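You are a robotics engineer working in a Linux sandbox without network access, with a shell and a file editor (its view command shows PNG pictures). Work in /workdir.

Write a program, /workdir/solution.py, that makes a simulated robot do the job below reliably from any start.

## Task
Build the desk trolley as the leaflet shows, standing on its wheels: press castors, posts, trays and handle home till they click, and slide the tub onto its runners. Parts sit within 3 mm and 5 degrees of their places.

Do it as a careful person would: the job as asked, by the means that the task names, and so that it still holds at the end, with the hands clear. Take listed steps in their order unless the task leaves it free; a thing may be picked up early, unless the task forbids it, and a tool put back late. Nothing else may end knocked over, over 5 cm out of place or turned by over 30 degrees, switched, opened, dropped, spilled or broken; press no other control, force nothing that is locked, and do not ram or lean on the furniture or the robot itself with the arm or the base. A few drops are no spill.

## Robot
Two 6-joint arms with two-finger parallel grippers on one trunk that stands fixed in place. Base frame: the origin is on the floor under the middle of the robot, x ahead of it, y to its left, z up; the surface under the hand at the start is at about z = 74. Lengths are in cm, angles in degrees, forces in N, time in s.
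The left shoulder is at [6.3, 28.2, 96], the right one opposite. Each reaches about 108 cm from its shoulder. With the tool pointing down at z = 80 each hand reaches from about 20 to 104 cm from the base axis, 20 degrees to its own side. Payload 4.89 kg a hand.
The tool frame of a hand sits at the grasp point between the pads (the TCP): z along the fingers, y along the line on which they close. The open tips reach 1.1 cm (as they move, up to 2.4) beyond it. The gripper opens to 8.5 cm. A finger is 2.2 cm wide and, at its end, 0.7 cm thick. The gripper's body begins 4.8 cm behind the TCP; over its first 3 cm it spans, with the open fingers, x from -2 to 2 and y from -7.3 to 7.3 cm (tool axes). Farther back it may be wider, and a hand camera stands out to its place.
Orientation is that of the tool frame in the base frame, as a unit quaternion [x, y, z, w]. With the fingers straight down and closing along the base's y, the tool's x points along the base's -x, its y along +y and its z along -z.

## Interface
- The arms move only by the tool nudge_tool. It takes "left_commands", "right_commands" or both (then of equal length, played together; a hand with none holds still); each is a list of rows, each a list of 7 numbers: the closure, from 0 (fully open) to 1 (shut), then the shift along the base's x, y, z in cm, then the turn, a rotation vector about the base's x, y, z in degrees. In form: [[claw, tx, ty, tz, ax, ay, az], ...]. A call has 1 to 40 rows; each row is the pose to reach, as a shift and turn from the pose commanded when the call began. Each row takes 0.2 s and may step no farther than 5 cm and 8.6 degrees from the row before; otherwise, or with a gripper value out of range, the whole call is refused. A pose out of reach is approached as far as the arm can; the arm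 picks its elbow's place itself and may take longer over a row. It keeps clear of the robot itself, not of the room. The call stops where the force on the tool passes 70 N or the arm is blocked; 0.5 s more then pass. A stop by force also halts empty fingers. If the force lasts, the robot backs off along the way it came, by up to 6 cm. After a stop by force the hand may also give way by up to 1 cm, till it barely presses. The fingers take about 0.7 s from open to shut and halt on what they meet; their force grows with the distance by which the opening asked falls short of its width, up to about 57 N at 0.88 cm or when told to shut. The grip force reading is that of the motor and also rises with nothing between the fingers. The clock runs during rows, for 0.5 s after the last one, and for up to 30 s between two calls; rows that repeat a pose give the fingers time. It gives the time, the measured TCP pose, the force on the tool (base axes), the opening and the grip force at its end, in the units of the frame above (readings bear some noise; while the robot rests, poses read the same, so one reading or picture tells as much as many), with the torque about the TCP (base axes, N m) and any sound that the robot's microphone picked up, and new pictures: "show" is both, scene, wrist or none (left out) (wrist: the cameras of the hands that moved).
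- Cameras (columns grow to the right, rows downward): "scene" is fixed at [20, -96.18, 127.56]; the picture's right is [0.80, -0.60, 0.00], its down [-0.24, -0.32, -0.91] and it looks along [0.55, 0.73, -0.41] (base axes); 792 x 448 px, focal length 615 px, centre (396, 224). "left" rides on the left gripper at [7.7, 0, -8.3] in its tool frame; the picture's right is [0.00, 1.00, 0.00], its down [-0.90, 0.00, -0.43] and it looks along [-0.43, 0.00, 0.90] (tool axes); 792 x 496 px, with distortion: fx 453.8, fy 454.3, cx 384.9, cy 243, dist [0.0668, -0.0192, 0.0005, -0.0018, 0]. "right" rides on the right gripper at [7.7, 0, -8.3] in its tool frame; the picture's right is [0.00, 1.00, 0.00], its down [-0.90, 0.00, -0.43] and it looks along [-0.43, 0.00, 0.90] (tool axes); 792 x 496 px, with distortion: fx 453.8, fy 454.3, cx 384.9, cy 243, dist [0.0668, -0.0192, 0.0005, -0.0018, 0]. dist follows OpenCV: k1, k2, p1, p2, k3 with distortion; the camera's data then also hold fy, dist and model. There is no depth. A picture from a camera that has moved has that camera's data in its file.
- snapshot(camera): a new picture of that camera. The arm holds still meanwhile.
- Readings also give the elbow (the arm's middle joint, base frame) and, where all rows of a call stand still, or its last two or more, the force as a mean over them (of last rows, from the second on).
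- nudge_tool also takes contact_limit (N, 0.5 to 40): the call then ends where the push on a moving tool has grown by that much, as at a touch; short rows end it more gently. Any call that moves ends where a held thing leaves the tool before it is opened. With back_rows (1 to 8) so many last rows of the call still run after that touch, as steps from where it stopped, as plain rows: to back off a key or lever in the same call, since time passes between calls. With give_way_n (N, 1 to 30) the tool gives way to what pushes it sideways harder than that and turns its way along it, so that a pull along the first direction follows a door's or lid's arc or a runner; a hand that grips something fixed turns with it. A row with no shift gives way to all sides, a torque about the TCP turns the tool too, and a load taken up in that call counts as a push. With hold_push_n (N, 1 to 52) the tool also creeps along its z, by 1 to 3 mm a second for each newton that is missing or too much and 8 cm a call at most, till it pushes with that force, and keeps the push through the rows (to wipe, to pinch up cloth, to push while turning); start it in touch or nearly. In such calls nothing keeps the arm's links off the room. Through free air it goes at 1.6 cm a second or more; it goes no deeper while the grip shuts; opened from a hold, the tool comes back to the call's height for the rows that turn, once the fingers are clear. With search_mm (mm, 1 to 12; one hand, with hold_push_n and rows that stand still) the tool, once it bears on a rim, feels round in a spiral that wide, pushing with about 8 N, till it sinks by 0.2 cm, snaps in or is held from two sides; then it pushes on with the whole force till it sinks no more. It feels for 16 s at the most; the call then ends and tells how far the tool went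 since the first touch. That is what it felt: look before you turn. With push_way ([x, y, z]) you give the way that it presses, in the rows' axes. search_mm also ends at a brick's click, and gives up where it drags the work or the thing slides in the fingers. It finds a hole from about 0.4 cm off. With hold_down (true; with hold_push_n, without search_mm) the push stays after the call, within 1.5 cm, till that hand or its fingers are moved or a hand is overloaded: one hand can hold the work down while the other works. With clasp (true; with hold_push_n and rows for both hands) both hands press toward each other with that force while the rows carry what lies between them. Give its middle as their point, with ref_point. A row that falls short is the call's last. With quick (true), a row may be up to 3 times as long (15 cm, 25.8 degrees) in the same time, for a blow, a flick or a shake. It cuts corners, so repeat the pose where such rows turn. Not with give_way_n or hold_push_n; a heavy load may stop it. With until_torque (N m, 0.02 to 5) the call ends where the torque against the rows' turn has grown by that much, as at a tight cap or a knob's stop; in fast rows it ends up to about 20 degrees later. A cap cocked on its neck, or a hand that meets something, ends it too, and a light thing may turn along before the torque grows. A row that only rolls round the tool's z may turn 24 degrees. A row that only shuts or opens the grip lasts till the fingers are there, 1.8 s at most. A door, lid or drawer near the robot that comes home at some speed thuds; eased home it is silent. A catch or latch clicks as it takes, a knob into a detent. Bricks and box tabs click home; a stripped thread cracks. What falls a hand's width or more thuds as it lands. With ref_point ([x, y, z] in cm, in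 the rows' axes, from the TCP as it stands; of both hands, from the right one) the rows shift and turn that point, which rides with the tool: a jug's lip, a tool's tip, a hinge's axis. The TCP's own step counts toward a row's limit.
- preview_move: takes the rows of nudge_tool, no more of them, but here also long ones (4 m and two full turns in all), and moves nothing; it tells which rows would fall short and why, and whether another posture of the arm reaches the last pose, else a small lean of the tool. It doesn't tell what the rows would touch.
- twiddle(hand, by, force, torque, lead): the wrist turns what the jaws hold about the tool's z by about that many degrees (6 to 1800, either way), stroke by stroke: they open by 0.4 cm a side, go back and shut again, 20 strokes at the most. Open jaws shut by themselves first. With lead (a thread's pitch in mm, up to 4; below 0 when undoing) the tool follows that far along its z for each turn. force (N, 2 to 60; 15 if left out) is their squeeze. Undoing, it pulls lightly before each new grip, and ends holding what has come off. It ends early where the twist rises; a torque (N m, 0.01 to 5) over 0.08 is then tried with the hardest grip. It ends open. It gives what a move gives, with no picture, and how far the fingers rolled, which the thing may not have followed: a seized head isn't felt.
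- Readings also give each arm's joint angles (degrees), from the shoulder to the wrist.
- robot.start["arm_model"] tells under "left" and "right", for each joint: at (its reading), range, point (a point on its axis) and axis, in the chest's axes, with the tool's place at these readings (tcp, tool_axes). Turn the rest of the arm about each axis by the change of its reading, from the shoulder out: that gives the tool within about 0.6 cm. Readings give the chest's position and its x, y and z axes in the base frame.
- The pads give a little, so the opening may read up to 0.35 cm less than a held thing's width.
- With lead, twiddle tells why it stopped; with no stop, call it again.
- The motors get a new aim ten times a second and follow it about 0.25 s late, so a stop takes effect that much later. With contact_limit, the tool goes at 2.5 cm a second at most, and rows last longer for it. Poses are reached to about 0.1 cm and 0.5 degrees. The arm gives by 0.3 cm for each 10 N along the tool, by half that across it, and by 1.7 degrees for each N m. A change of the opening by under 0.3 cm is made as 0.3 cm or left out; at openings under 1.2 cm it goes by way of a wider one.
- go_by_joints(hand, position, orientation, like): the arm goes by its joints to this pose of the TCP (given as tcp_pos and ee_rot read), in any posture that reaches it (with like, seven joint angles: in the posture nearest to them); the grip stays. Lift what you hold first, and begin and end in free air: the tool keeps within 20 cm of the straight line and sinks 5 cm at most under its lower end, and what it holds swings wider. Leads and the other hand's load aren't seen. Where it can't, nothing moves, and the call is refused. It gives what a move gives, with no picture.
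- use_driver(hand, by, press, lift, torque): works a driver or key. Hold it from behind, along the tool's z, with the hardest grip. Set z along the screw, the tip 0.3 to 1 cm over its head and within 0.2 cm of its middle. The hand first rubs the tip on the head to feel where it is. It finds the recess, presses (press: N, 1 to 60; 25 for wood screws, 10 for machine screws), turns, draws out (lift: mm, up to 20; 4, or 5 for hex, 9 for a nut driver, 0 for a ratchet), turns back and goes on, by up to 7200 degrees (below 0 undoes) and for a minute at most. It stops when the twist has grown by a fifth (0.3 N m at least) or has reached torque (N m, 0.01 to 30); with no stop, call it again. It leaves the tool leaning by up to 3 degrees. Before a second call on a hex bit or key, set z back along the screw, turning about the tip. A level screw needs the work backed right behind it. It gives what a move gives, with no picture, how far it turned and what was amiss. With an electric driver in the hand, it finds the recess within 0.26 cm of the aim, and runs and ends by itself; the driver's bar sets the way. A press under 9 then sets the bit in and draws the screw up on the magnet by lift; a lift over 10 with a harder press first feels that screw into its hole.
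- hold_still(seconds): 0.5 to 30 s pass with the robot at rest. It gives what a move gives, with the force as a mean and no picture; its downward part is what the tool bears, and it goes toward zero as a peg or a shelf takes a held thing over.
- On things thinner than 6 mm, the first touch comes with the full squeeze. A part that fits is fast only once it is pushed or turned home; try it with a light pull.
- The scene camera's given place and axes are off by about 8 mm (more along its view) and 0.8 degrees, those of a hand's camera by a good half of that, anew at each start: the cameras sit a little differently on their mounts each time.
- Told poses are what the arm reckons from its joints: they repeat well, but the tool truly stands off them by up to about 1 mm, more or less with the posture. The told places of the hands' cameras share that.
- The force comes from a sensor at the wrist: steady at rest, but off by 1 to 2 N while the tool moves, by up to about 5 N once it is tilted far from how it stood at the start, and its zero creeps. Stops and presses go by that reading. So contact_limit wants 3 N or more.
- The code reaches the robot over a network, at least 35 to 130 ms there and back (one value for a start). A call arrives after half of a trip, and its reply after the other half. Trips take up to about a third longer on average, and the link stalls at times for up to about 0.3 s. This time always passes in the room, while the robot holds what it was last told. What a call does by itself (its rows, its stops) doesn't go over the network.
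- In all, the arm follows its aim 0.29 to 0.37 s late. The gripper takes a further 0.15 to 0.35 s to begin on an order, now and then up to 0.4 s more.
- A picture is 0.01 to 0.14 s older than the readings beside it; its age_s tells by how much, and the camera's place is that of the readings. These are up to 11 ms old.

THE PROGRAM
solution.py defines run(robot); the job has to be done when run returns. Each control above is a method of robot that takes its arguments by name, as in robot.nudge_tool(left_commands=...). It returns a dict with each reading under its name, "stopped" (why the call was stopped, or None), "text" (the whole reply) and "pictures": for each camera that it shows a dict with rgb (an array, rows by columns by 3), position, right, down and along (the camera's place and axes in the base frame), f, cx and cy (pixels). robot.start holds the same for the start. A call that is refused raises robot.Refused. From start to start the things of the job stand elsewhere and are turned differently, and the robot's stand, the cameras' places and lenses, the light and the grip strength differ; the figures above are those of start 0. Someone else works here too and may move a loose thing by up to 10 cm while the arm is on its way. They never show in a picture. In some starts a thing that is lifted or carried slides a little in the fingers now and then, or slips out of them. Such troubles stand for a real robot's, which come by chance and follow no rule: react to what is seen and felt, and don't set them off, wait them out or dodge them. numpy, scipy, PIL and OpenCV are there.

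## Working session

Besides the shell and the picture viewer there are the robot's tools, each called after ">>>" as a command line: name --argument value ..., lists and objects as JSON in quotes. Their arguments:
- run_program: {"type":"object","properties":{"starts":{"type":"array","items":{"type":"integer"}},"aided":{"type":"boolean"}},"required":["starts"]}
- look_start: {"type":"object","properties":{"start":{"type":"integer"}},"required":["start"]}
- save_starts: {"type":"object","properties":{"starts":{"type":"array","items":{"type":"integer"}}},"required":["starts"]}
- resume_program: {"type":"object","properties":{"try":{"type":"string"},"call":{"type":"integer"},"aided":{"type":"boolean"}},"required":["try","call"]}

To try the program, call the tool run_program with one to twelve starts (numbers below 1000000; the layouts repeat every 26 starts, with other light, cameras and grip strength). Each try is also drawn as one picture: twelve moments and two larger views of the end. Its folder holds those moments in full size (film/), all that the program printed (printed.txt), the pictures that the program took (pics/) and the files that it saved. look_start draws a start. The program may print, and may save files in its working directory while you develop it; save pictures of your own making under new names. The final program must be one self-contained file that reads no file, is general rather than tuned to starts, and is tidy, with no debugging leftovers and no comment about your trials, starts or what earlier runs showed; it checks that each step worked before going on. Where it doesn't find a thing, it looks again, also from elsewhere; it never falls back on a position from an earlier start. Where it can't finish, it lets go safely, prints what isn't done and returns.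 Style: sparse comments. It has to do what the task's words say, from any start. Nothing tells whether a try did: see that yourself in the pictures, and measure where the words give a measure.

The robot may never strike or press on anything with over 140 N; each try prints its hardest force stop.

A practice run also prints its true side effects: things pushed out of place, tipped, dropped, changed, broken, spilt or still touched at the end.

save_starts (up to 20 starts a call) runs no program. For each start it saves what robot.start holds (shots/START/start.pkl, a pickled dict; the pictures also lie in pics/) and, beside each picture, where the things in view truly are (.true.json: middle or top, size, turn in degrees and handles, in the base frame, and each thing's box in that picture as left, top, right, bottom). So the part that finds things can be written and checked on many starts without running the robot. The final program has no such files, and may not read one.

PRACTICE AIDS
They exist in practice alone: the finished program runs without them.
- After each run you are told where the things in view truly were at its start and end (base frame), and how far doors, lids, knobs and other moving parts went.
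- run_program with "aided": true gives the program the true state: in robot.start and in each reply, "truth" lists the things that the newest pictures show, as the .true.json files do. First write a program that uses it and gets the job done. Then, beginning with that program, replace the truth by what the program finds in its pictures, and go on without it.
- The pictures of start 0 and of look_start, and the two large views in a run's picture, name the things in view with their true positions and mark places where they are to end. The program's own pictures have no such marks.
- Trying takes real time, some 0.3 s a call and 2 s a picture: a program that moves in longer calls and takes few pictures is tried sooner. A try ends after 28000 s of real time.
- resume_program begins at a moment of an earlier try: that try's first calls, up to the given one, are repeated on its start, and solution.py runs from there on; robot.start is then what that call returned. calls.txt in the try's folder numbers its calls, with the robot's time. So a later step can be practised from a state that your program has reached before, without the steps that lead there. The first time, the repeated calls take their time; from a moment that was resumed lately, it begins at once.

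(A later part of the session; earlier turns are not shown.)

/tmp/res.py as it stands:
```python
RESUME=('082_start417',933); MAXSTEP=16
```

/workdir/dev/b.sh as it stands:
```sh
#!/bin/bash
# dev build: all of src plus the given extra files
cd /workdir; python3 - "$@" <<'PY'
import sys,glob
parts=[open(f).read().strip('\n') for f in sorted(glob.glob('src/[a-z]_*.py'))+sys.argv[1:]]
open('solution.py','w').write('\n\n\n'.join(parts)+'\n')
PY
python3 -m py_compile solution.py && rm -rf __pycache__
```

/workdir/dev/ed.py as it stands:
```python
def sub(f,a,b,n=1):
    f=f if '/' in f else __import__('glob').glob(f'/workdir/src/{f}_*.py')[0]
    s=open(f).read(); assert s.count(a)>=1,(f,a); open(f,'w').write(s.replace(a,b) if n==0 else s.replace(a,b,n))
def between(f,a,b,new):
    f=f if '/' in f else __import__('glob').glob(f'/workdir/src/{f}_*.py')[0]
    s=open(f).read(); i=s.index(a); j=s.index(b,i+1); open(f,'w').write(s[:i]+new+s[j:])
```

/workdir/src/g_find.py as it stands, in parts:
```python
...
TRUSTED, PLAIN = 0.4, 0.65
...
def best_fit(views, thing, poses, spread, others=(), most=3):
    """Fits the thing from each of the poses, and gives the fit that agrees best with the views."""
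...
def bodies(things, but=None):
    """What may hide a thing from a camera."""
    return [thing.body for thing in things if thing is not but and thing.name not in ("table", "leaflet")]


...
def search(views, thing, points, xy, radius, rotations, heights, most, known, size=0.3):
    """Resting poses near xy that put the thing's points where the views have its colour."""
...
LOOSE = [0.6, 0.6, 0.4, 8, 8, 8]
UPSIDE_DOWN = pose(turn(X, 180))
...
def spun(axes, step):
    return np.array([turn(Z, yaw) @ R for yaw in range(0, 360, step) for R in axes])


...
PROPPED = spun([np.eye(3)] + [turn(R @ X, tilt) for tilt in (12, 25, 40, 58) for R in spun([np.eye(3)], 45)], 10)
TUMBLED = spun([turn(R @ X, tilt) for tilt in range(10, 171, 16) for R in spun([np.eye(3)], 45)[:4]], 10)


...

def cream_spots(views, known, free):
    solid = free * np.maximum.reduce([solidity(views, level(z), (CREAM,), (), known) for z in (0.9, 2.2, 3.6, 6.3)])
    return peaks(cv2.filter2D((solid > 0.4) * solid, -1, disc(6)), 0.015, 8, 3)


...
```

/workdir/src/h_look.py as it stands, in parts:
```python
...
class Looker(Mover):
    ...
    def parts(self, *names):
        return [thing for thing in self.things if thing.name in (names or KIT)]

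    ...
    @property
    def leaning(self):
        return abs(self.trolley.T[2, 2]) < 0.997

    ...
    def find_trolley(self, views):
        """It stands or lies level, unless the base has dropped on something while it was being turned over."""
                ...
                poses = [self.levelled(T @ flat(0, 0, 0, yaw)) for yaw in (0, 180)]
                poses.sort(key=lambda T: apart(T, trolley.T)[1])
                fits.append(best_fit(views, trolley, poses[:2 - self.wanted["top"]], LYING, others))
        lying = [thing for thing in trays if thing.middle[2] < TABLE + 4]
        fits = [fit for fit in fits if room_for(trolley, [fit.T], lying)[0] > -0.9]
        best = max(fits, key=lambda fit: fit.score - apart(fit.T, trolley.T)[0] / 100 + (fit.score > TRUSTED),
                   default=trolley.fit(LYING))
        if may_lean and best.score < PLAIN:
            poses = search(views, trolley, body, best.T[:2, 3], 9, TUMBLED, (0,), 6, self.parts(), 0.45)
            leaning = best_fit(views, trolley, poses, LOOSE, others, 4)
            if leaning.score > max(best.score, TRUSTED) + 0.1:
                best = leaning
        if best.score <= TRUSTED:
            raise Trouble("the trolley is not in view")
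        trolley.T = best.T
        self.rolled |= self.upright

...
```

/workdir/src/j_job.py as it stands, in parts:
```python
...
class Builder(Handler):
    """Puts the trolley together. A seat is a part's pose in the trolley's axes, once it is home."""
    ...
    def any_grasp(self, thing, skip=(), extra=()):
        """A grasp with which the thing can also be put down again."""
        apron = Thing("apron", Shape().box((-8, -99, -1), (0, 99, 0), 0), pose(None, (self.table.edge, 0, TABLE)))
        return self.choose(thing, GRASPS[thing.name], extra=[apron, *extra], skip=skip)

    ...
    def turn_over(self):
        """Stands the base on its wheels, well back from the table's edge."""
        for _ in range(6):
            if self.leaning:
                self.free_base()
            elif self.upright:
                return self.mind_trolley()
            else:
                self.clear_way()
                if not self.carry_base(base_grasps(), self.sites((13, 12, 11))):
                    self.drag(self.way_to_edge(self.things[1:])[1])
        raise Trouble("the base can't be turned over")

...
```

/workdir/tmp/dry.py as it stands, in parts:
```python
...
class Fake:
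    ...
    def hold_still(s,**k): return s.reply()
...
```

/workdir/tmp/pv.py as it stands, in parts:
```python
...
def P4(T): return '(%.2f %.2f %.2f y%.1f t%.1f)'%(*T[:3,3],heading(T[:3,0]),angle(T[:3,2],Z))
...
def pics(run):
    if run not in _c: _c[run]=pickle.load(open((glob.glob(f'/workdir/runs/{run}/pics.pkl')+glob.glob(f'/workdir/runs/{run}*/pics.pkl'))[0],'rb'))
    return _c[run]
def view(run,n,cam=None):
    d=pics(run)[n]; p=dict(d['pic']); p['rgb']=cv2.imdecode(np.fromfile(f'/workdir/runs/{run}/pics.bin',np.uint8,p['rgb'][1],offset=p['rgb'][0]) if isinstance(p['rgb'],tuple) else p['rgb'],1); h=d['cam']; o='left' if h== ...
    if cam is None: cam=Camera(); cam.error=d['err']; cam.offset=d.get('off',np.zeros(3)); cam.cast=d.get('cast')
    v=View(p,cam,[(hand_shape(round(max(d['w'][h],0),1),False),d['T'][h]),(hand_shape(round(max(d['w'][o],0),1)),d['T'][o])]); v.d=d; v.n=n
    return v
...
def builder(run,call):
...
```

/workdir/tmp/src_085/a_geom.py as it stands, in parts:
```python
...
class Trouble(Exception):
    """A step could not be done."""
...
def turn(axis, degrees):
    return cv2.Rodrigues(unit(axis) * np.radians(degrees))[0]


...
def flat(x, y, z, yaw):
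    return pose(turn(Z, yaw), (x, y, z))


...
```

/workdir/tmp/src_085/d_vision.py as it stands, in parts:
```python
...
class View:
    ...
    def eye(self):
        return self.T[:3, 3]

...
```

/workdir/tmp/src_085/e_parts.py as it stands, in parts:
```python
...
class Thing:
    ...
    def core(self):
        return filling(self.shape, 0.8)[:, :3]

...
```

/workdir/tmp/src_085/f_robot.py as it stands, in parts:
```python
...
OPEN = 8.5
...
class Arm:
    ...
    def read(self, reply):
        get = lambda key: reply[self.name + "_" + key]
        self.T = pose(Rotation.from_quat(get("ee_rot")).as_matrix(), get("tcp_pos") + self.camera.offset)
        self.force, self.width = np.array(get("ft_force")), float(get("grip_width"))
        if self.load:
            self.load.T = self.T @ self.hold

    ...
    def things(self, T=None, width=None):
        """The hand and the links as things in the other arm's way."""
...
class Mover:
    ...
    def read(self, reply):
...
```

```bash
cd /workdir; PYTHONPATH=dev python3 - <<'E'
from ed import *
sub('h','def leaning(self)','def propped(self)')
sub('j','if self.leaning:','if self.propped:')
sub('h','''            leaning = best_fit(views, trolley, poses, LOOSE, others, 4)
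            if leaning.score > max(best.score, TRUSTED) + 0.1:
                best = leaning''','''            tilted = best_fit(views, trolley, poses, LOOSE, others, 4)
            if tilted.score > max(best.score, TRUSTED) + 0.1:
                best = tilted''')
E
grep -n 'def distinct' -A12 src/*.py; cd tmp; cat > k8.py <<'E'
from pv import *
import time
run='086_start438'
s=builder(run,354); s.upset=True
views=[view(run,n) for n in range(101,113)]
b=s.trolley; b.T=flat(66.74,-5.87,76.6,89)@UPSIDE_DOWN
others=bodies(s.things,b);known=[x for x in s.things[1:] if x is not b]
body=b.core[b.core[:,2]>0]; print(len(body),len(b.core))
for name,pts,kn,size in (('a',body[::2],s.parts(),0.45),('b',body[::2],known,0.45),('c',b.core[::3],known,0.45),('d',body[::2],[],0.45)):
    t=time.time()
    poses=search(views,b,pts,b.T[:2,3],9,TUMBLED,(0,),6,kn,size)
    print(name,[P4(T) for T in poses],time.time()-t)
    for T in poses:
        f=best_fit(views,b,[T],LOOSE,others,4); print('    ',P4(f.T),round(f.score,2))
E
OMP_NUM_THREADS=1 python3 k8.py
```

```text
src/a_geom.py:103:def distinct(poses, most, far, bent):
src/a_geom.py-104-    """The first poses that are shifted or turned from each other by more than so much."""
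src/a_geom.py-105-    chosen = []
src/a_geom.py-106-    for T in poses:
src/a_geom.py-107-        if all((np.array(apart(T, other)) > (far, bent)).any() for other in chosen):
src/a_geom.py-108-            chosen.append(T)
src/a_geom.py-109-        if len(chosen) >= most:
src/a_geom.py-110-            break
src/a_geom.py-111-    return chosen
src/a_geom.py-112-
src/a_geom.py-113-
src/a_geom.py-114-def straight(A, B, step):
src/a_geom.py-115-    """Poses from after A up to B."""
279 295
a ['(63.31 -4.97 84.93 y180.0 t106.0)', '(65.70 -5.87 85.60 y-135.0 t90.0)', '(64.21 -4.97 81.57 y90.0 t106.0)', '(67.37 -4.60 81.57 y-60.0 t106.0)', '(67.37 -4.60 84.93 y30.0 t106.0)', '(65.18 -6.25 85.60 y75.0 t90.0)'] 0.4641427993774414
     (62.99 -5.17 85.34 y176.7 t108.1) 0.28
     (66.04 -5.75 85.59 y-10.0 t92.1) 0.06
     (64.23 -4.97 81.60 y92.3 t104.5) 0.1
     (67.11 -4.37 81.53 y-57.5 t104.9) 0.19
     (67.56 -4.64 85.01 y30.7 t106.7) 0.12
     (65.34 -6.35 85.62 y-8.7 t88.5) 0.07
b ['(63.31 -4.97 84.93 y180.0 t106.0)', '(65.70 -5.87 85.60 y-135.0 t90.0)', '(64.21 -4.97 81.57 y90.0 t106.0)', '(67.37 -4.60 81.57 y-60.0 t106.0)', '(67.37 -4.60 84.93 y30.0 t106.0)', '(65.18 -6.25 85.60 y75.0 t90.0)'] 0.42864251136779785
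     (62.99 -5.17 85.34 y176.7 t108.1) 0.28
     (66.04 -5.75 85.59 y-10.0 t92.1) 0.06
     (64.23 -4.97 81.60 y92.3 t104.5) 0.1
     (67.11 -4.37 81.53 y-57.5 t104.9) 0.19
     (67.56 -4.64 85.01 y30.7 t106.7) 0.12
     (65.34 -6.35 85.62 y-8.7 t88.5) 0.07
c ['(64.48 -5.87 85.60 y45.0 t90.0)', '(65.40 -4.07 85.60 y-135.0 t90.0)', '(64.50 -4.97 81.57 y90.0 t106.0)', '(67.12 -4.75 81.57 y-60.0 t106.0)', '(67.12 -4.75 84.93 y30.0 t106.0)', '(65.44 -6.10 85.60 y75.0 t90.0)'] 0.3952960968017578
     (64.13 -5.84 85.65 y-135.3 t91.3) 0.09
     (65.19 -3.95 85.65 y153.0 t88.0) 0.05
     (64.67 -4.80 81.59 y91.7 t106.1) 0.11
     (66.90 -4.46 81.48 y-56.3 t104.9) 0.19
     (67.36 -4.71 85.07 y23.6 t106.4) 0.11
     (65.45 -6.15 85.70 y111.1 t89.8) 0.08
d ['(63.31 -4.97 84.93 y180.0 t106.0)', '(66.60 -4.97 85.60 y-135.0 t90.0)', '(63.39 -4.97 81.42 y90.0 t122.0)', '(68.27 -4.60 84.93 y30.0 t106.0)', '(67.37 -4.60 81.57 y-60.0 t106.0)', '(68.27 -7.14 84.93 y-30.0 t106.0)'] 0.3124709129333496
     (62.99 -5.17 85.34 y176.7 t108.1) 0.28
     (66.52 -5.00 85.47 y-8.5 t91.0) 0.08
     (63.62 -4.75 81.54 y89.4 t123.7) 0.38
     (68.24 -4.42 85.01 y35.4 t107.8) 0.13
     (67.11 -4.37 81.53 y-57.5 t104.9) 0.19
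     (68.16 -7.36 84.91 y-42.3 t105.1) 0.12
```

```bash
cd /workdir/tmp; cat > k8.py <<'E'
from pv import *
import time
run='086_start438'
s=builder(run,354); s.upset=True
b=s.trolley; b.T=flat(66.74,-5.87,76.6,89)@UPSIDE_DOWN
others=bodies(s.things,b);known=[x for x in s.things[1:] if x is not b]
body=b.core[b.core[:,2]>0]
for ns in (range(101,113),(113,114,115)):
  views=[view(run,n) for n in ns]
  t=time.time(); allp=[]
  for tilt in range(10,171,16):
    R=spun([turn(R @ X, tilt) for R in spun([np.eye(3)], 45)[:4]], 10)
    poses=search(views,b,body[::2],b.T[:2,3],9,R,(0,),2,s.parts(),0.45)
    for T in poses:
        f=best_fit(views,b,[T],LOOSE,others,4); print('    ',tilt,P4(T),P4(f.T),round(f.score,2)) if f.score>0.3 else 0
  print(time.time()-t)
E
OMP_NUM_THREADS=1 python3 k8.py; python3 pv.py 086_start438 101 102 106 107 108 112 -c 3 -s 0.6 -raw
```

```text
     122 (63.39 -4.97 81.42 y90.0 t122.0) (63.62 -4.75 81.54 y89.4 t123.7) 0.38
     138 (64.43 -4.97 80.70 y90.0 t138.0) (65.54 -5.32 80.12 y89.1 t146.2) 0.94
     138 (65.42 -7.06 83.94 y-91.6 t138.0) (65.25 -7.03 83.41 y-92.2 t133.5) 0.31
     154 (65.51 -4.97 79.46 y90.0 t154.0) (65.54 -5.32 80.11 y89.0 t146.2) 0.94
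     154 (66.47 -6.96 81.58 y-96.9 t154.0) (65.84 -6.35 81.18 y-92.4 t146.1) 0.35
     170 (66.87 -5.87 77.80 y-90.0 t170.0) (67.06 -5.79 77.75 y-90.6 t169.4) 0.41
     170 (66.61 -5.87 77.80 y90.0 t170.0) (66.51 -5.83 77.95 y89.0 t166.1) 0.53
5.652104616165161
     138 (67.13 -4.97 80.70 y90.0 t138.0) (67.04 -4.49 80.22 y85.5 t138.7) 0.46
     138 (69.83 -2.27 83.05 y180.0 t138.0) (70.18 -2.24 82.96 y-173.4 t138.5) 0.39
     154 (65.51 -4.97 79.46 y90.0 t154.0) (65.53 -5.32 80.12 y88.9 t146.6) 0.7
     170 (65.71 -7.65 77.80 y80.0 t170.0) (66.45 -7.31 78.28 y89.0 t164.4) 0.33
4.157607793807983
```

```bash
cd /workdir; PYTHONPATH=dev python3 - <<'E'
from ed import *
sub('g','''TUMBLED = spun([turn(R @ X, tilt) for tilt in range(10, 171, 16) for R in spun([np.eye(3)], 45)[:4]], 10)
''','')
sub('g','''def cream_spots(views''','''def fit_tumbled(views, base, xy, known):
    """The base, which may have come to lie at any tilt."""
    body = base.core[base.core[:, 2] > 0][::2]
    tilts = [[turn(turn(Z, way) @ X, tilt) for way in (0, 45, 90, 135)] for tilt in range(10, 171, 16)]
    poses = [T for axes in tilts for T in search(views, base, body, xy, 9, spun(axes, 10), (0,), 2, known, 0.45)]
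    return best_fit(views, base, poses, LOOSE, bodies(known), 4)


def cream_spots(views''')
sub('h','''            poses = search(views, trolley, body, best.T[:2, 3], 9, TUMBLED, (0,), 6, self.parts(), 0.45)
            tilted = best_fit(views, trolley, poses, LOOSE, others, 4)
''','''            tilted = fit_tumbled(views, trolley, best.T[:2, 3], self.holders + self.parts())
''')
E
cd tmp; cat > k8.py <<'E'
from pv import *
import time
run='086_start438'
s=builder(run,354); s.upset=True
views=[view(run,n) for n in range(101,113)]
t=time.time()
s.trolley.T=[T for n,T in pics(run)[101]['things'] if n=='base'][0]
s.find_trolley(views); print(P4(s.trolley.T),time.time()-t, s.propped)
p=s.any_grasp(s.trolley); print(p.cost)
for n in (113,114,115,117):
    try: s.find_trolley([view(run,n)]); print(n,P4(s.trolley.T),time.time()-t, s.propped)
    except Trouble as e: print(n,e)
E
OMP_NUM_THREADS=1 python3 k8.py; cd ..; cat > /tmp/w.py <<'E'
_cal3=Builder.calibrate
def calibrate(self):
    _cal3(self); r=self.robot.hold_still(seconds=0.5); self.read(r)
    for a in self.arms: a.aim=a.T; a.claw=float(np.clip(1-a.width/OPEN,0,1))+0.001
    self.trolley.T=flat(66,-16,85,89)@UPSIDE_DOWN
Builder.calibrate=calibrate
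_mp=Builder.turn_over; N=[0]
def turn_over(self,*a):
    N[0]+=1
    if N[0]==1: raise Trouble('go')
    return _mp(self,*a)
Builder.turn_over=turn_over
E
echo "RESUME=('086_start438',354); MAXSTEP=6" > /tmp/res.py; dev/b.sh dev/rec.py /tmp/res.py /tmp/w.py
```

```text
(65.54 -5.32 80.11 y89.0 t146.2) 7.349213600158691 True
1.7148705444667485
113 the trolley is not in view
114 the trolley is not in view
115 the trolley is not in view
117 (59.83 -3.76 85.04 y140.7 t101.5) 17.212642192840576 True
```

>>> resume_program --try "086_start438" --call 384

```text
start 438: the program ran to its end; ended at 691 s after 8 calls; force stops 0; side effects: none; picture: runs/087_start438/film.png
truly, at the start (base frame, cm): desk trolley base middle [76.5, -16.5, 75.3], turned -90.0 degrees; small hanging tub middle [66.3, -62.2, 75.8], turned -152.0 degrees; small castor middle [62.6, -23.1, 74.7], turned 59.0 degrees; small castor middle [61.0, -27.6, 74.7], turned -142.0 degrees; small castor middle [57.3, -47.7, 74.7], turned -103.0 degrees; small castor middle [58.2, -1.4, 74.7], turned -70.0 degrees; short post middle [62.6, 28.5, 79.5], turned -89.0 degrees; short post middle [62.7, 23.5, 79.5], turned -89.0 degrees; short post middle [62.7, 18.5, 79.5], turned -89.0 degrees; short post middle [62.8, 13.5, 79.5], turned -89.0 degrees; desk trolley shelf middle [85.6, 21.6, 75.3], turned 117.0 degrees; desk trolley top middle [91.8, -54.3, 75.8], turned 83.0 degrees; small push handle middle [76.1, -0.9, 78.3], turned -86.0 degrees; short post middle [68.0, 28.6, 79.5], turned -89.0 degrees; short post middle [68.1, 23.6, 79.5], turned -89.0 degrees; short post middle [68.1, 18.6, 79.5], turned -89.0 degrees
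truly, at the end (base frame, cm): desk trolley base middle [66.3, -5.3, 79.0], turned -91.0 degrees; small hanging tub middle [66.3, -62.2, 75.8], turned -152.0 degrees; small castor middle [60.5, 4.0, 77.6], turned 142.0 degrees; short post middle [62.6, 28.5, 79.5], turned -89.0 degrees; short post middle [62.7, 23.5, 79.5], turned -89.0 degrees; short post middle [62.7, 18.5, 79.5], turned -89.0 degrees; short post middle [62.8, 13.5, 79.5], turned -89.0 degrees; desk trolley shelf middle [85.6, 21.6, 75.3], turned 117.0 degrees; desk trolley top middle [91.8, -54.3, 75.8], turned 83.0 degrees; small push handle middle [76.1, -1.0, 78.3], turned -86.0 degrees; short post middle [68.0, 28.6, 79.5], turned -89.0 degrees; short post middle [68.1, 23.6, 79.5], turned -89.0 degrees; short post middle [68.1, 18.6, 79.5], turned -89.0 degrees; short post middle [68.2, 13.6, 79.5], turned -89.0 degrees; small castor wheel middle [58.0, -14.8, 79.5], turned to -16.9 degrees (shut 0.0, open 360.0); small castor wheel middle [67.9, -15.4, 86.1], turned to 73.1 degrees (shut 0.0, open 360.0)
truly, parts that move: small castor wheel turns from 0 (shut) to 360 (open) degrees: -16.9 at the start, -16.9 to -16.9 on the way, -16.9 at the end; small castor wheel turns from 0 (shut) to 360 (open) degrees: 73.1 at the start, 73.1 to 73.1 on the way, 73.1 at the end
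go
a move was refused: 1.001 is not a number from 0 to 1
a move was refused: 1.001 is not a number from 0 to 1
a move was refused: 1.001 is not a number from 0 to 1
a move was refused: 1.001 is not a number from 0 to 1
a move was refused: 1.001 is not a number from 0 to 1
a move was refused: 1.001 is not a number from 0 to 1
Not done: 8 x post, 1 x shelf, 1 x top, 1 x handle, 1 x tub
```

```bash
cd /workdir; sed -i 's/a.claw=float(np.clip(1-a.width\/OPEN,0,1))+0.001/a.claw=float(np.clip(1-a.width\/OPEN,0.001,0.999))/' /tmp/w.py; dev/b.sh dev/rec.py /tmp/res.py /tmp/w.py
```

```text
(no output)
```

>>> resume_program --try "086_start438" --call 384

```text
start 438: the program ran to its end; ended at 917 s after 125 calls; force stops 0; side effects: none; picture: runs/088_start438/film.png
truly, at the start (base frame, cm): desk trolley base middle [76.5, -16.5, 75.3], turned -90.0 degrees; small hanging tub middle [66.3, -62.2, 75.8], turned -152.0 degrees; small castor middle [62.6, -23.1, 74.7], turned 59.0 degrees; small castor middle [61.0, -27.6, 74.7], turned -142.0 degrees; small castor middle [57.3, -47.7, 74.7], turned -103.0 degrees; small castor middle [58.2, -1.4, 74.7], turned -70.0 degrees; short post middle [62.6, 28.5, 79.5], turned -89.0 degrees; short post middle [62.7, 23.5, 79.5], turned -89.0 degrees; short post middle [62.7, 18.5, 79.5], turned -89.0 degrees; short post middle [62.8, 13.5, 79.5], turned -89.0 degrees; desk trolley shelf middle [85.6, 21.6, 75.3], turned 117.0 degrees; desk trolley top middle [91.8, -54.3, 75.8], turned 83.0 degrees; small push handle middle [76.1, -0.9, 78.3], turned -86.0 degrees; short post middle [68.0, 28.6, 79.5], turned -89.0 degrees; short post middle [68.1, 23.6, 79.5], turned -89.0 degrees; short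 post middle [68.1, 18.6, 79.5], turned -89.0 degrees
truly, at the end (base frame, cm): desk trolley base middle [73.9, -15.5, 80.4], turned -90.0 degrees; small hanging tub middle [66.3, -62.2, 75.8], turned -152.0 degrees; short post middle [62.6, 28.5, 79.5], turned -89.0 degrees; short post middle [62.7, 23.5, 79.5], turned -89.0 degrees; short post middle [62.7, 18.5, 79.5], turned -89.0 degrees; short post middle [62.8, 13.5, 79.5], turned -89.0 degrees; desk trolley shelf middle [85.6, 21.6, 75.3], turned 117.0 degrees; desk trolley top middle [91.8, -54.3, 75.8], turned 83.0 degrees; small push handle middle [76.1, -0.9, 78.3], turned -86.0 degrees; short post middle [68.0, 28.6, 79.5], turned -89.0 degrees; short post middle [68.1, 23.6, 79.5], turned -89.0 degrees; short post middle [68.1, 18.6, 79.5], turned -89.0 degrees; short post middle [79.7, -24.7, 85.4], turned -145.0 degrees; small castor hood middle [79.0, -25.0, 76.2], turned to 119.3 degrees (shut 0.0, open 360.0); small castor wheel middle [78.8, -25.0, 75.5], turned to 9.2 degrees (shut 0.0, open 360.0); small castor hood middle [68.1, -24.1, 76.2], turned to 120.3 degrees (shut 0.0, open 360.0)
truly, parts that move: small castor hood turns from 0 (shut) to 360 (open) degrees: 78.6 at the start, 78.6 to 78.6 on the way, 78.6 at the end; small castor wheel turns from 0 (shut) to 360 (open) degrees: 54.2 at the start, 0.8 to 154.4 on the way, 9.2 at the end; small castor hood turns from 0 (shut) to 360 (open) degrees: 9.5 at the start, 9.5 to 9.5 on the way, 9.5 at the end; small castor hood turns from 0 (shut) to 360 (open) degrees: 78.6 at the start, 78.6 to 78.6 on the way, 78.6 at the end; small castor hood turns from 0 (shut) to 360 (open) degrees: 9.5 at the start, 9.5 to 9.5 on the way, 9.5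 at the end; small castor wheel turns from 0 (shut) to 360 (open) degrees: 54 at the start, 54 to 54 on the way, 54 at the end; small castor hood turns from 0 (shut) to 360 (open) degrees: 112.8 at the start, 112.8 to 112.8 on the way, 112.8 at the end; small castor hood turns from 0 (shut) to 360 (open) degrees: 70.2 at the start, 70.2 to 70.2 on the way, 70.2 at the end
go
```

```bash
cd /workdir; cut -c1-220 runs/088_start438/log.txt
```

```text
[355 p0 1s] == step 5 wall 5
[355 p0 1s] recover
[356 p0 1s]    heard: thud, thud
[385 p12 6s]    take_stock -> base(66.42 -16.14 76.67 y99.2 t179.9) shelf(85.57 21.56 74.02 y116.8 t0.1) top(91.88 -54.35 75.12 y82.9 t0.1) tub(66.37 -62.21 74.03 y28.4 t0.0) handle(76.02 0.29 75.95 y-85.8 t0.3) 3 8
[385 p12 6s] turn_over
[385 p12 6s] clear_way
[385 p12 6s] carry_base  
[385 p12 6s] drag 
[385 p12 6s] rub base(66.42 -16.14 76.67 y99.2 t179.9)  
[392 p13 6s]    approach -> left base(66.44 -16.19 76.63 y99.2 t179.9) G(w6.0 o6.0 c0.00) tool (66.40 -16.18 79.15 y99.2 t179.9) pics [12] scores [0.91]
[395 p13 6s]    bear_on -> (66.46 -16.21 78.56 y99.2 t179.8) [-1.6  2.   9.4]
[400 p14 7s]    locate_trolley -> base(58.13 -16.56 76.62 y98.1 t179.9) pics [13] scores [0.95]
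[400 p14 7s] clear_way
[400 p14 7s] carry_base  
[408 p15 8s]    approach -> left base(58.17 -16.20 76.69 y98.0 t179.9) G(w2.5 o4.6 c0.20) tool (51.70 -16.83 75.36 y-93.9 t90.1) pics [14] scores [0.88]
[410 p15 8s]    close -> 2.52
[421 p18 10s]    find_in_hand -> (65.60 -16.52 89.01 y-100.0 t0.3) was base(65.60 -16.52 89.01 y-100.0 t0.3) pics [17, 16, 15] scores [0.27]
[421 p18 10s] set_down left (65.60 -16.56 79.08 y-100.0 t0.0)
[423 p18 10s]    STOP row 12 (left hand): touch; the  [59.19, -15.64, 80.24] [-3.9, -0.3, -4.6]
[423 p18 10s]    relax (59.18 -15.68 80.36 y91.9 t90.0) [-3.   0.  -4.5] False
[429 p19 11s]    locate_trolley -> base(64.16 -15.61 79.10 y-97.1 t0.1) pics [18] scores [0.86]
[429 p19 11s] move_trolley
[429 p19 11s] carry_base  
[436 p20 11s]    approach -> left base(64.14 -15.67 79.13 y-97.1 t0.4) G(w0.6 o3.0 c0.29) tool (57.64 -14.70 82.69 y-97.1 t174.9) pics [19] scores [0.81]
[438 p20 11s]    close -> 0.63
[439 p20 11s] set_down left (73.60 -15.61 79.08 y-90.0 t0.0)
[443 p20 14s]    STOP row 12 (left hand): touch; the  [67.12, -15.57, 82.6] [-1.6, -1.0, -1.7]
[443 p20 14s]    relax (67.11 -15.61 82.72 y-89.4 t175.0) [-0.7 -0.7 -1.6] False
[449 p21 15s]    locate_trolley -> base(73.69 -15.63 79.10 y-89.4 t0.0) pics [20] scores [0.86]
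[449 p21 15s] == step 6 wall 138
[449 p21 15s] mount_post [9.2 5.7 0. ] 0
[457 p22 15s]    approach -> right post(68.21 13.58 75.77 y-3.1 t0.6) G(w2.0 o3.6 c0.17) tool (68.28 13.58 83.16 y-138.2 t160.6) pics [21] scores [0.83]
[459 p22 15s]    close -> 2.01
[467 p24 16s]    measure -> post(79.55 -24.92 85.18 y-59.0 t1.1) base(73.68 -15.65 79.14 y-89.5 t0.1) hold [ 2.4  -0.03  6.88]  pics [22, 23] scores [0.74, 0.82]
[472 p24 16s]    dip [0.09 0.04 0.63] [-0.4 -0.8  6.2]
[472 p24 16s]    insert -> [0.09 0.04 0.63] [-0.4 -0.8  6.2] tool (79.60 -24.72 89.65 y165.3 t161.1)
[476 p24 16s]    heard: snap
[476 p24 16s]    relax (79.66 -24.64 89.00 y165.2 t160.8) [-0.3 -0.9 19.2] True
[479 p24 16s] == step 7 wall 179
[479 p24 16s] end
```

```bash
cd /workdir; ls runs/088_start438/film runs/087_start438/film; sed -n '380,392p' runs/088_start438/calls.txt; sed -n '380,390p' runs/086_start438/calls.txt;  python3 - <<'E'
import cv2,glob,numpy as np
a=sorted(glob.glob('/workdir/runs/087_start438/film/*.png')); b=sorted(glob.glob('/workdir/runs/088_start438/film/*.png'))
ims=[cv2.resize(cv2.imread(f),(792,448)) for f in (a[0],a[-1],b[0],b[1])]
cv2.imwrite('/workdir/tmp/a.png',np.vstack([np.hstack(ims[:2]),np.hstack(ims[2:])]))
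E
```

```text
runs/087_start438/film:
00_0s.png
01_22s.png
02_52s.png
03_77s.png
04_133s.png
05_165s.png
06_235s.png
07_290s.png
08_360s.png
09_450s.png
10_588s.png
11_691s.png

runs/088_start438/film:
00_686s.png
01_724s.png
02_724s.png
03_764s.png
04_764s.png
05_807s.png
06_807s.png
07_851s.png
08_851s.png
09_897s.png
10_897s.png
11_917s.png
380 681.5 s nudge_tool
381 682.8 s nudge_tool
382 684.2 s nudge_tool
383 685.9 s nudge_tool
384 691.2 s nudge_tool
385 692.2 s hold_still
386 693.9 s nudge_tool
387 699.1 s nudge_tool
388 700.1 s nudge_tool
389 702.0 s nudge_tool
390 705.2 s nudge_tool
391 705.2 s snapshot
392 707.6 s nudge_tool
380 681.5 s nudge_tool
381 682.8 s nudge_tool
382 684.2 s nudge_tool
383 685.9 s nudge_tool
384 689.9 s nudge_tool
385 691.9 s nudge_tool
386 693.4 s nudge_tool
387 697.6 s nudge_tool
388 699.5 s nudge_tool
389 702.5 s nudge_tool
390 702.6 s snapshot
```

>>> resume_program --try "086_start438" --call 389

```text
start 438: the program ran to its end; ended at 972 s after 146 calls; force stops 0; side effects: none; picture: runs/089_start438/film.png
truly, at the start (base frame, cm): desk trolley base middle [76.5, -16.5, 75.3], turned -90.0 degrees; small hanging tub middle [66.3, -62.2, 75.8], turned -152.0 degrees; small castor middle [62.6, -23.1, 74.7], turned 59.0 degrees; small castor middle [61.0, -27.6, 74.7], turned -142.0 degrees; small castor middle [57.3, -47.7, 74.7], turned -103.0 degrees; small castor middle [58.2, -1.4, 74.7], turned -70.0 degrees; short post middle [62.6, 28.5, 79.5], turned -89.0 degrees; short post middle [62.7, 23.5, 79.5], turned -89.0 degrees; short post middle [62.7, 18.5, 79.5], turned -89.0 degrees; short post middle [62.8, 13.5, 79.5], turned -89.0 degrees; desk trolley shelf middle [85.6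, 21.6, 75.3], turned 117.0 degrees; desk trolley top middle [91.8, -54.3, 75.8], turned 83.0 degrees; small push handle middle [76.1, -0.9, 78.3], turned -86.0 degrees; short post middle [68.0, 28.6, 79.5], turned -89.0 degrees; short post middle [68.1, 23.6, 79.5], turned -89.0 degrees; short post middle [68.1, 18.6, 79.5], turned -89.0 degrees
truly, at the end (base frame, cm): desk trolley base middle [73.8, -15.7, 80.4], turned 90.0 degrees; small hanging tub middle [66.3, -62.2, 75.8], turned -152.0 degrees; short post middle [62.6, 28.5, 79.5], turned -89.0 degrees; short post middle [62.7, 23.5, 79.5], turned -89.0 degrees; short post middle [62.8, 18.5, 79.5], turned -89.0 degrees; short post middle [62.9, 13.5, 79.5], turned -89.0 degrees; desk trolley shelf middle [85.6, 21.6, 75.3], turned 117.0 degrees; desk trolley top middle [91.8, -54.3, 75.8], turned 83.0 degrees; small push handle middle [76.1, -0.9, 78.3], turned -86.0 degrees; short post middle [68.0, 28.6, 79.5], turned -89.0 degrees; short post middle [68.1, 23.6, 79.5], turned -89.0 degrees; short post middle [68.2, 18.6, 79.5], turned -89.0 degrees; short post middle [79.5, -24.9, 85.4], turned -133.0 degrees; small castor hood middle [80.1, -24.5, 76.2], turned to -438.1 degrees (shut 0.0, open 360.0); small castor wheel middle [80.3, -24.4, 75.5], turned to 50.8 degrees (shut 0.0, open 360.0); small castor hood middle [68.8, -24.6, 76.2], turned to 188.8 degrees (shut 0.0, open 360.0)
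truly, parts that move: small castor hood turns from 0 (shut) to 360 (open) degrees: 78.6 at the start, 78.6 to 78.6 on the way, 78.6 at the end; small castor wheel turns from 0 (shut) to 360 (open) degrees: 54.2 at the start, -15.3 to 56.4 on the way, 50.8 at the end; small castor hood turns from 0 (shut) to 360 (open) degrees: 9.5 at the start, 9.5 to 9.5 on the way, 9.5 at the end; small castor wheel turns from 0 (shut) to 360 (open) degrees: 56.4 at the start, 56.4 to 56.4 on the way, 56.4 at the end; small castor hood turns from 0 (shut) to 360 (open) degrees: 180.5 at the start, -438 to 181 on the way, -438 at the end; small castor wheel turns from 0 (shut) to 360 (open) degrees: -15.3 at the start, -15.3 to -15.3 on the way, -15.3 at the end; small castor wheel turns from 0 (shut) to 360 (open) degrees: 56.4 at the start, 56.4 to 56.4 on the way, 56.4 at the end; small castor wheel turns from 0 (shut) to 360 (open) degrees: -15.3 at the start, -15.3 to -15.3 on the way, -15.3 at the end
go
```

```bash
cd /workdir; cut -c1-220 runs/089_start438/log.txt
```

```text
[355 p0 1s] == step 5 wall 13
[355 p0 1s] recover
[383 p12 13s]    take_stock -> base(69.38 -21.23 81.49 y-117.1 t99.7) shelf(85.56 21.57 74.02 y116.8 t0.1) top(91.88 -54.36 75.12 y82.9 t0.1) tub(66.38 -62.23 74.05 y28.4 t0.0) handle(76.01 0.29 75.94 y-85.9 t0.3) 3 8
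[383 p12 13s] turn_over
[383 p12 13s] free_base
[383 p12 13s] carry_base  
[390 p13 13s]    approach -> left base(69.46 -21.12 81.45 y-117.0 t99.7) G(w2.5 o4.6 c0.20) tool (67.24 -20.29 87.66 y-114.7 t164.5) pics [12] scores [0.79]
[392 p13 13s]    close -> 2.52
[399 p14 15s]    find_in_hand -> (65.53 -18.09 88.86 y90.1 t0.7) was base(65.64 -18.23 89.06 y89.9 t0.2) pics [13] scores [0.57]
[399 p14 15s] set_down left (65.60 -18.23 79.08 y90.0 t0.0)
[401 p14 15s]    relax (59.08 -17.98 80.14 y78.0 t90.0) [-3.   0.2 -7.2] False
[408 p15 18s]    locate_trolley -> base(57.90 -19.13 81.25 y99.1 t90.4) pics [14] scores [0.62]
[408 p15 18s] free_base
[408 p15 18s] carry_base  
[414 p16 19s]    approach -> left base(57.93 -19.06 81.14 y98.9 t90.5) G(w2.5 o4.6 c0.00) tool (59.28 -18.84 87.65 y99.0 t179.3) pics [15] scores [0.86]
[416 p16 19s]    close -> 2.52
[421 p17 19s]    find_in_hand -> (65.44 -16.10 88.84 y79.9 t0.3) was base(65.55 -16.13 89.05 y79.9 t0.1) pics [16] scores [0.57]
[421 p17 19s] set_down left (65.60 -16.13 79.08 y80.0 t0.0)
[423 p17 19s]    relax (59.22 -14.99 80.06 y79.8 t89.9) [-3.4 -0.4 -6.9] False
[429 p18 22s]    locate_trolley -> base(59.20 -15.84 81.48 y-96.6 t101.5) pics [17] scores [0.49]
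[429 p18 22s] free_base
[429 p18 22s] carry_base  
[436 p19 23s]    approach -> left base(59.25 -15.65 81.42 y-96.9 t101.6) G(w2.5 o4.6 c0.00) tool (56.69 -15.35 87.52 y-97.1 t168.6) pics [18] scores [0.87]
[438 p19 23s]    close -> 2.52
[445 p20 24s]    find_in_hand -> (65.56 -15.69 89.04 y80.3 t0.9) was base(65.59 -15.90 89.11 y80.2 t0.2) pics [19] scores [0.9]
[445 p20 24s] set_down left (65.60 -15.84 79.08 y80.0 t0.0)
[447 p20 24s]    STOP row 12 (left hand): touch; the  [59.22, -14.66, 80.34] [-2.5, 0.8, -4.6]
[447 p20 24s]    relax (59.21 -14.70 80.46 y79.9 t89.9) [-2.5  0.8 -4.6] False
[453 p21 24s]    locate_trolley -> base(65.45 -15.69 79.11 y80.4 t0.0) pics [20] scores [0.85]
[453 p21 24s] move_trolley
[453 p21 24s] carry_base  
[459 p22 24s]    approach -> left base(65.44 -15.72 79.11 y80.4 t0.4) G(w0.6 o3.0 c0.29) tool (59.08 -14.48 82.63 y-99.6 t174.9) pics [21] scores [0.79]
[461 p22 24s]    close -> 0.63
[462 p22 24s] set_down left (73.60 -15.69 79.08 y90.0 t0.0)
[465 p22 28s]    STOP row 12 (left hand): touch; the  [67.15, -15.58, 82.54] [-0.8, 0.1, -0.6]
[465 p22 28s]    relax (67.14 -15.62 82.66 y-89.9 t175.1) [-0.8  0.1 -0.6] False
[471 p23 29s]    locate_trolley -> base(73.72 -15.75 79.11 y90.1 t0.1) pics [22] scores [0.86]
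[471 p23 29s] == step 6 wall 219
[471 p23 29s] mount_post [-9.2 -5.7  0. ] 0
[479 p24 29s]    approach -> right post(68.20 13.54 75.79 y-1.6 t0.3) G(w2.0 o3.6 c0.17) tool (68.27 13.52 83.20 y-136.2 t160.2) pics [23] scores [0.79]
[481 p24 29s]    close -> 2.01
[489 p26 30s]    measure -> post(79.47 -25.07 85.11 y-44.2 t0.1) base(73.67 -15.76 79.20 y90.1 t0.1) hold [2.46 0.   6.93]  pics [24, 25] scores [0.73, 0.82]
[493 p26 30s]    dip [-0.    0.    0.72] [ 0.  -0.3  8.1]
[493 p26 30s]    insert -> [-0.    0.    0.72] [ 0.  -0.3  8.1] tool (79.37 -24.90 89.86 y179.9 t160.1)
[497 p26 30s]    heard: snap
[497 p26 30s]    relax (79.41 -24.88 89.05 y179.8 t159.7) [ 0.5  0.  18.2] True
[500 p26 30s] == step 7 wall 259
[500 p26 30s] end
```

```bash
cd /workdir/tmp; python3 pv.py 089_start438 12 13 14 16 17 19 -c 3 -s 0.66; sed -n '425,445p' ../runs/089_start438/calls.txt | tr '\n' ';'
```

```text
425 759.7 s nudge_tool;426 761.6 s nudge_tool;427 762.9 s nudge_tool;428 764.3 s nudge_tool;429 766.8 s nudge_tool;430 772.8 s nudge_tool;431 774.5 s nudge_tool;432 775.8 s nudge_tool;433 778.1 s nudge_tool;434 778.1 s snapshot;435 780.1 s nudge_tool;436 783.1 s nudge_tool;437 784.2 s nudge_tool;438 785.6 s nudge_tool;439 787.3 s nudge_tool;440 789.0 s nudge_tool;441 791.3 s nudge_tool;442 796.8 s nudge_tool;443 796.8 s snapshot;444 803.7 s nudge_tool;445 803.8 s snapshot;
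```

```bash
cd /workdir; ls; wc -l src/*.py; cat dev/b.sh; cat /tmp/res.py; cat /tmp/w.py
```

```text
dev
pics
runs
shots
solution.py
src
start0
tmp
   120 src/a_geom.py
   148 src/b_shape.py
    91 src/c_kin.py
   310 src/d_vision.py
   157 src/e_parts.py
   302 src/f_robot.py
   441 src/g_find.py
   291 src/h_look.py
   374 src/i_grasp.py
   706 src/j_job.py
  2940 total
#!/bin/bash
# dev build: all of src plus the given extra files
cd /workdir; python3 - "$@" <<'PY'
import sys,glob
parts=[open(f).read().strip('\n') for f in sorted(glob.glob('src/[a-z]_*.py'))+sys.argv[1:]]
open('solution.py','w').write('\n\n\n'.join(parts)+'\n')
PY
python3 -m py_compile solution.py && rm -rf __pycache__
RESUME=('086_start438',354); MAXSTEP=6
_cal3=Builder.calibrate
def calibrate(self):
    _cal3(self); r=self.robot.hold_still(seconds=0.5); self.read(r)
    for a in self.arms: a.aim=a.T; a.claw=float(np.clip(1-a.width/OPEN,0.001,0.999))
    self.trolley.T=flat(66,-16,85,89)@UPSIDE_DOWN
Builder.calibrate=calibrate
_mp=Builder.turn_over; N=[0]
def turn_over(self,*a):
    N[0]+=1
    if N[0]==1: raise Trouble('go')
    return _mp(self,*a)
Builder.turn_over=turn_over
```

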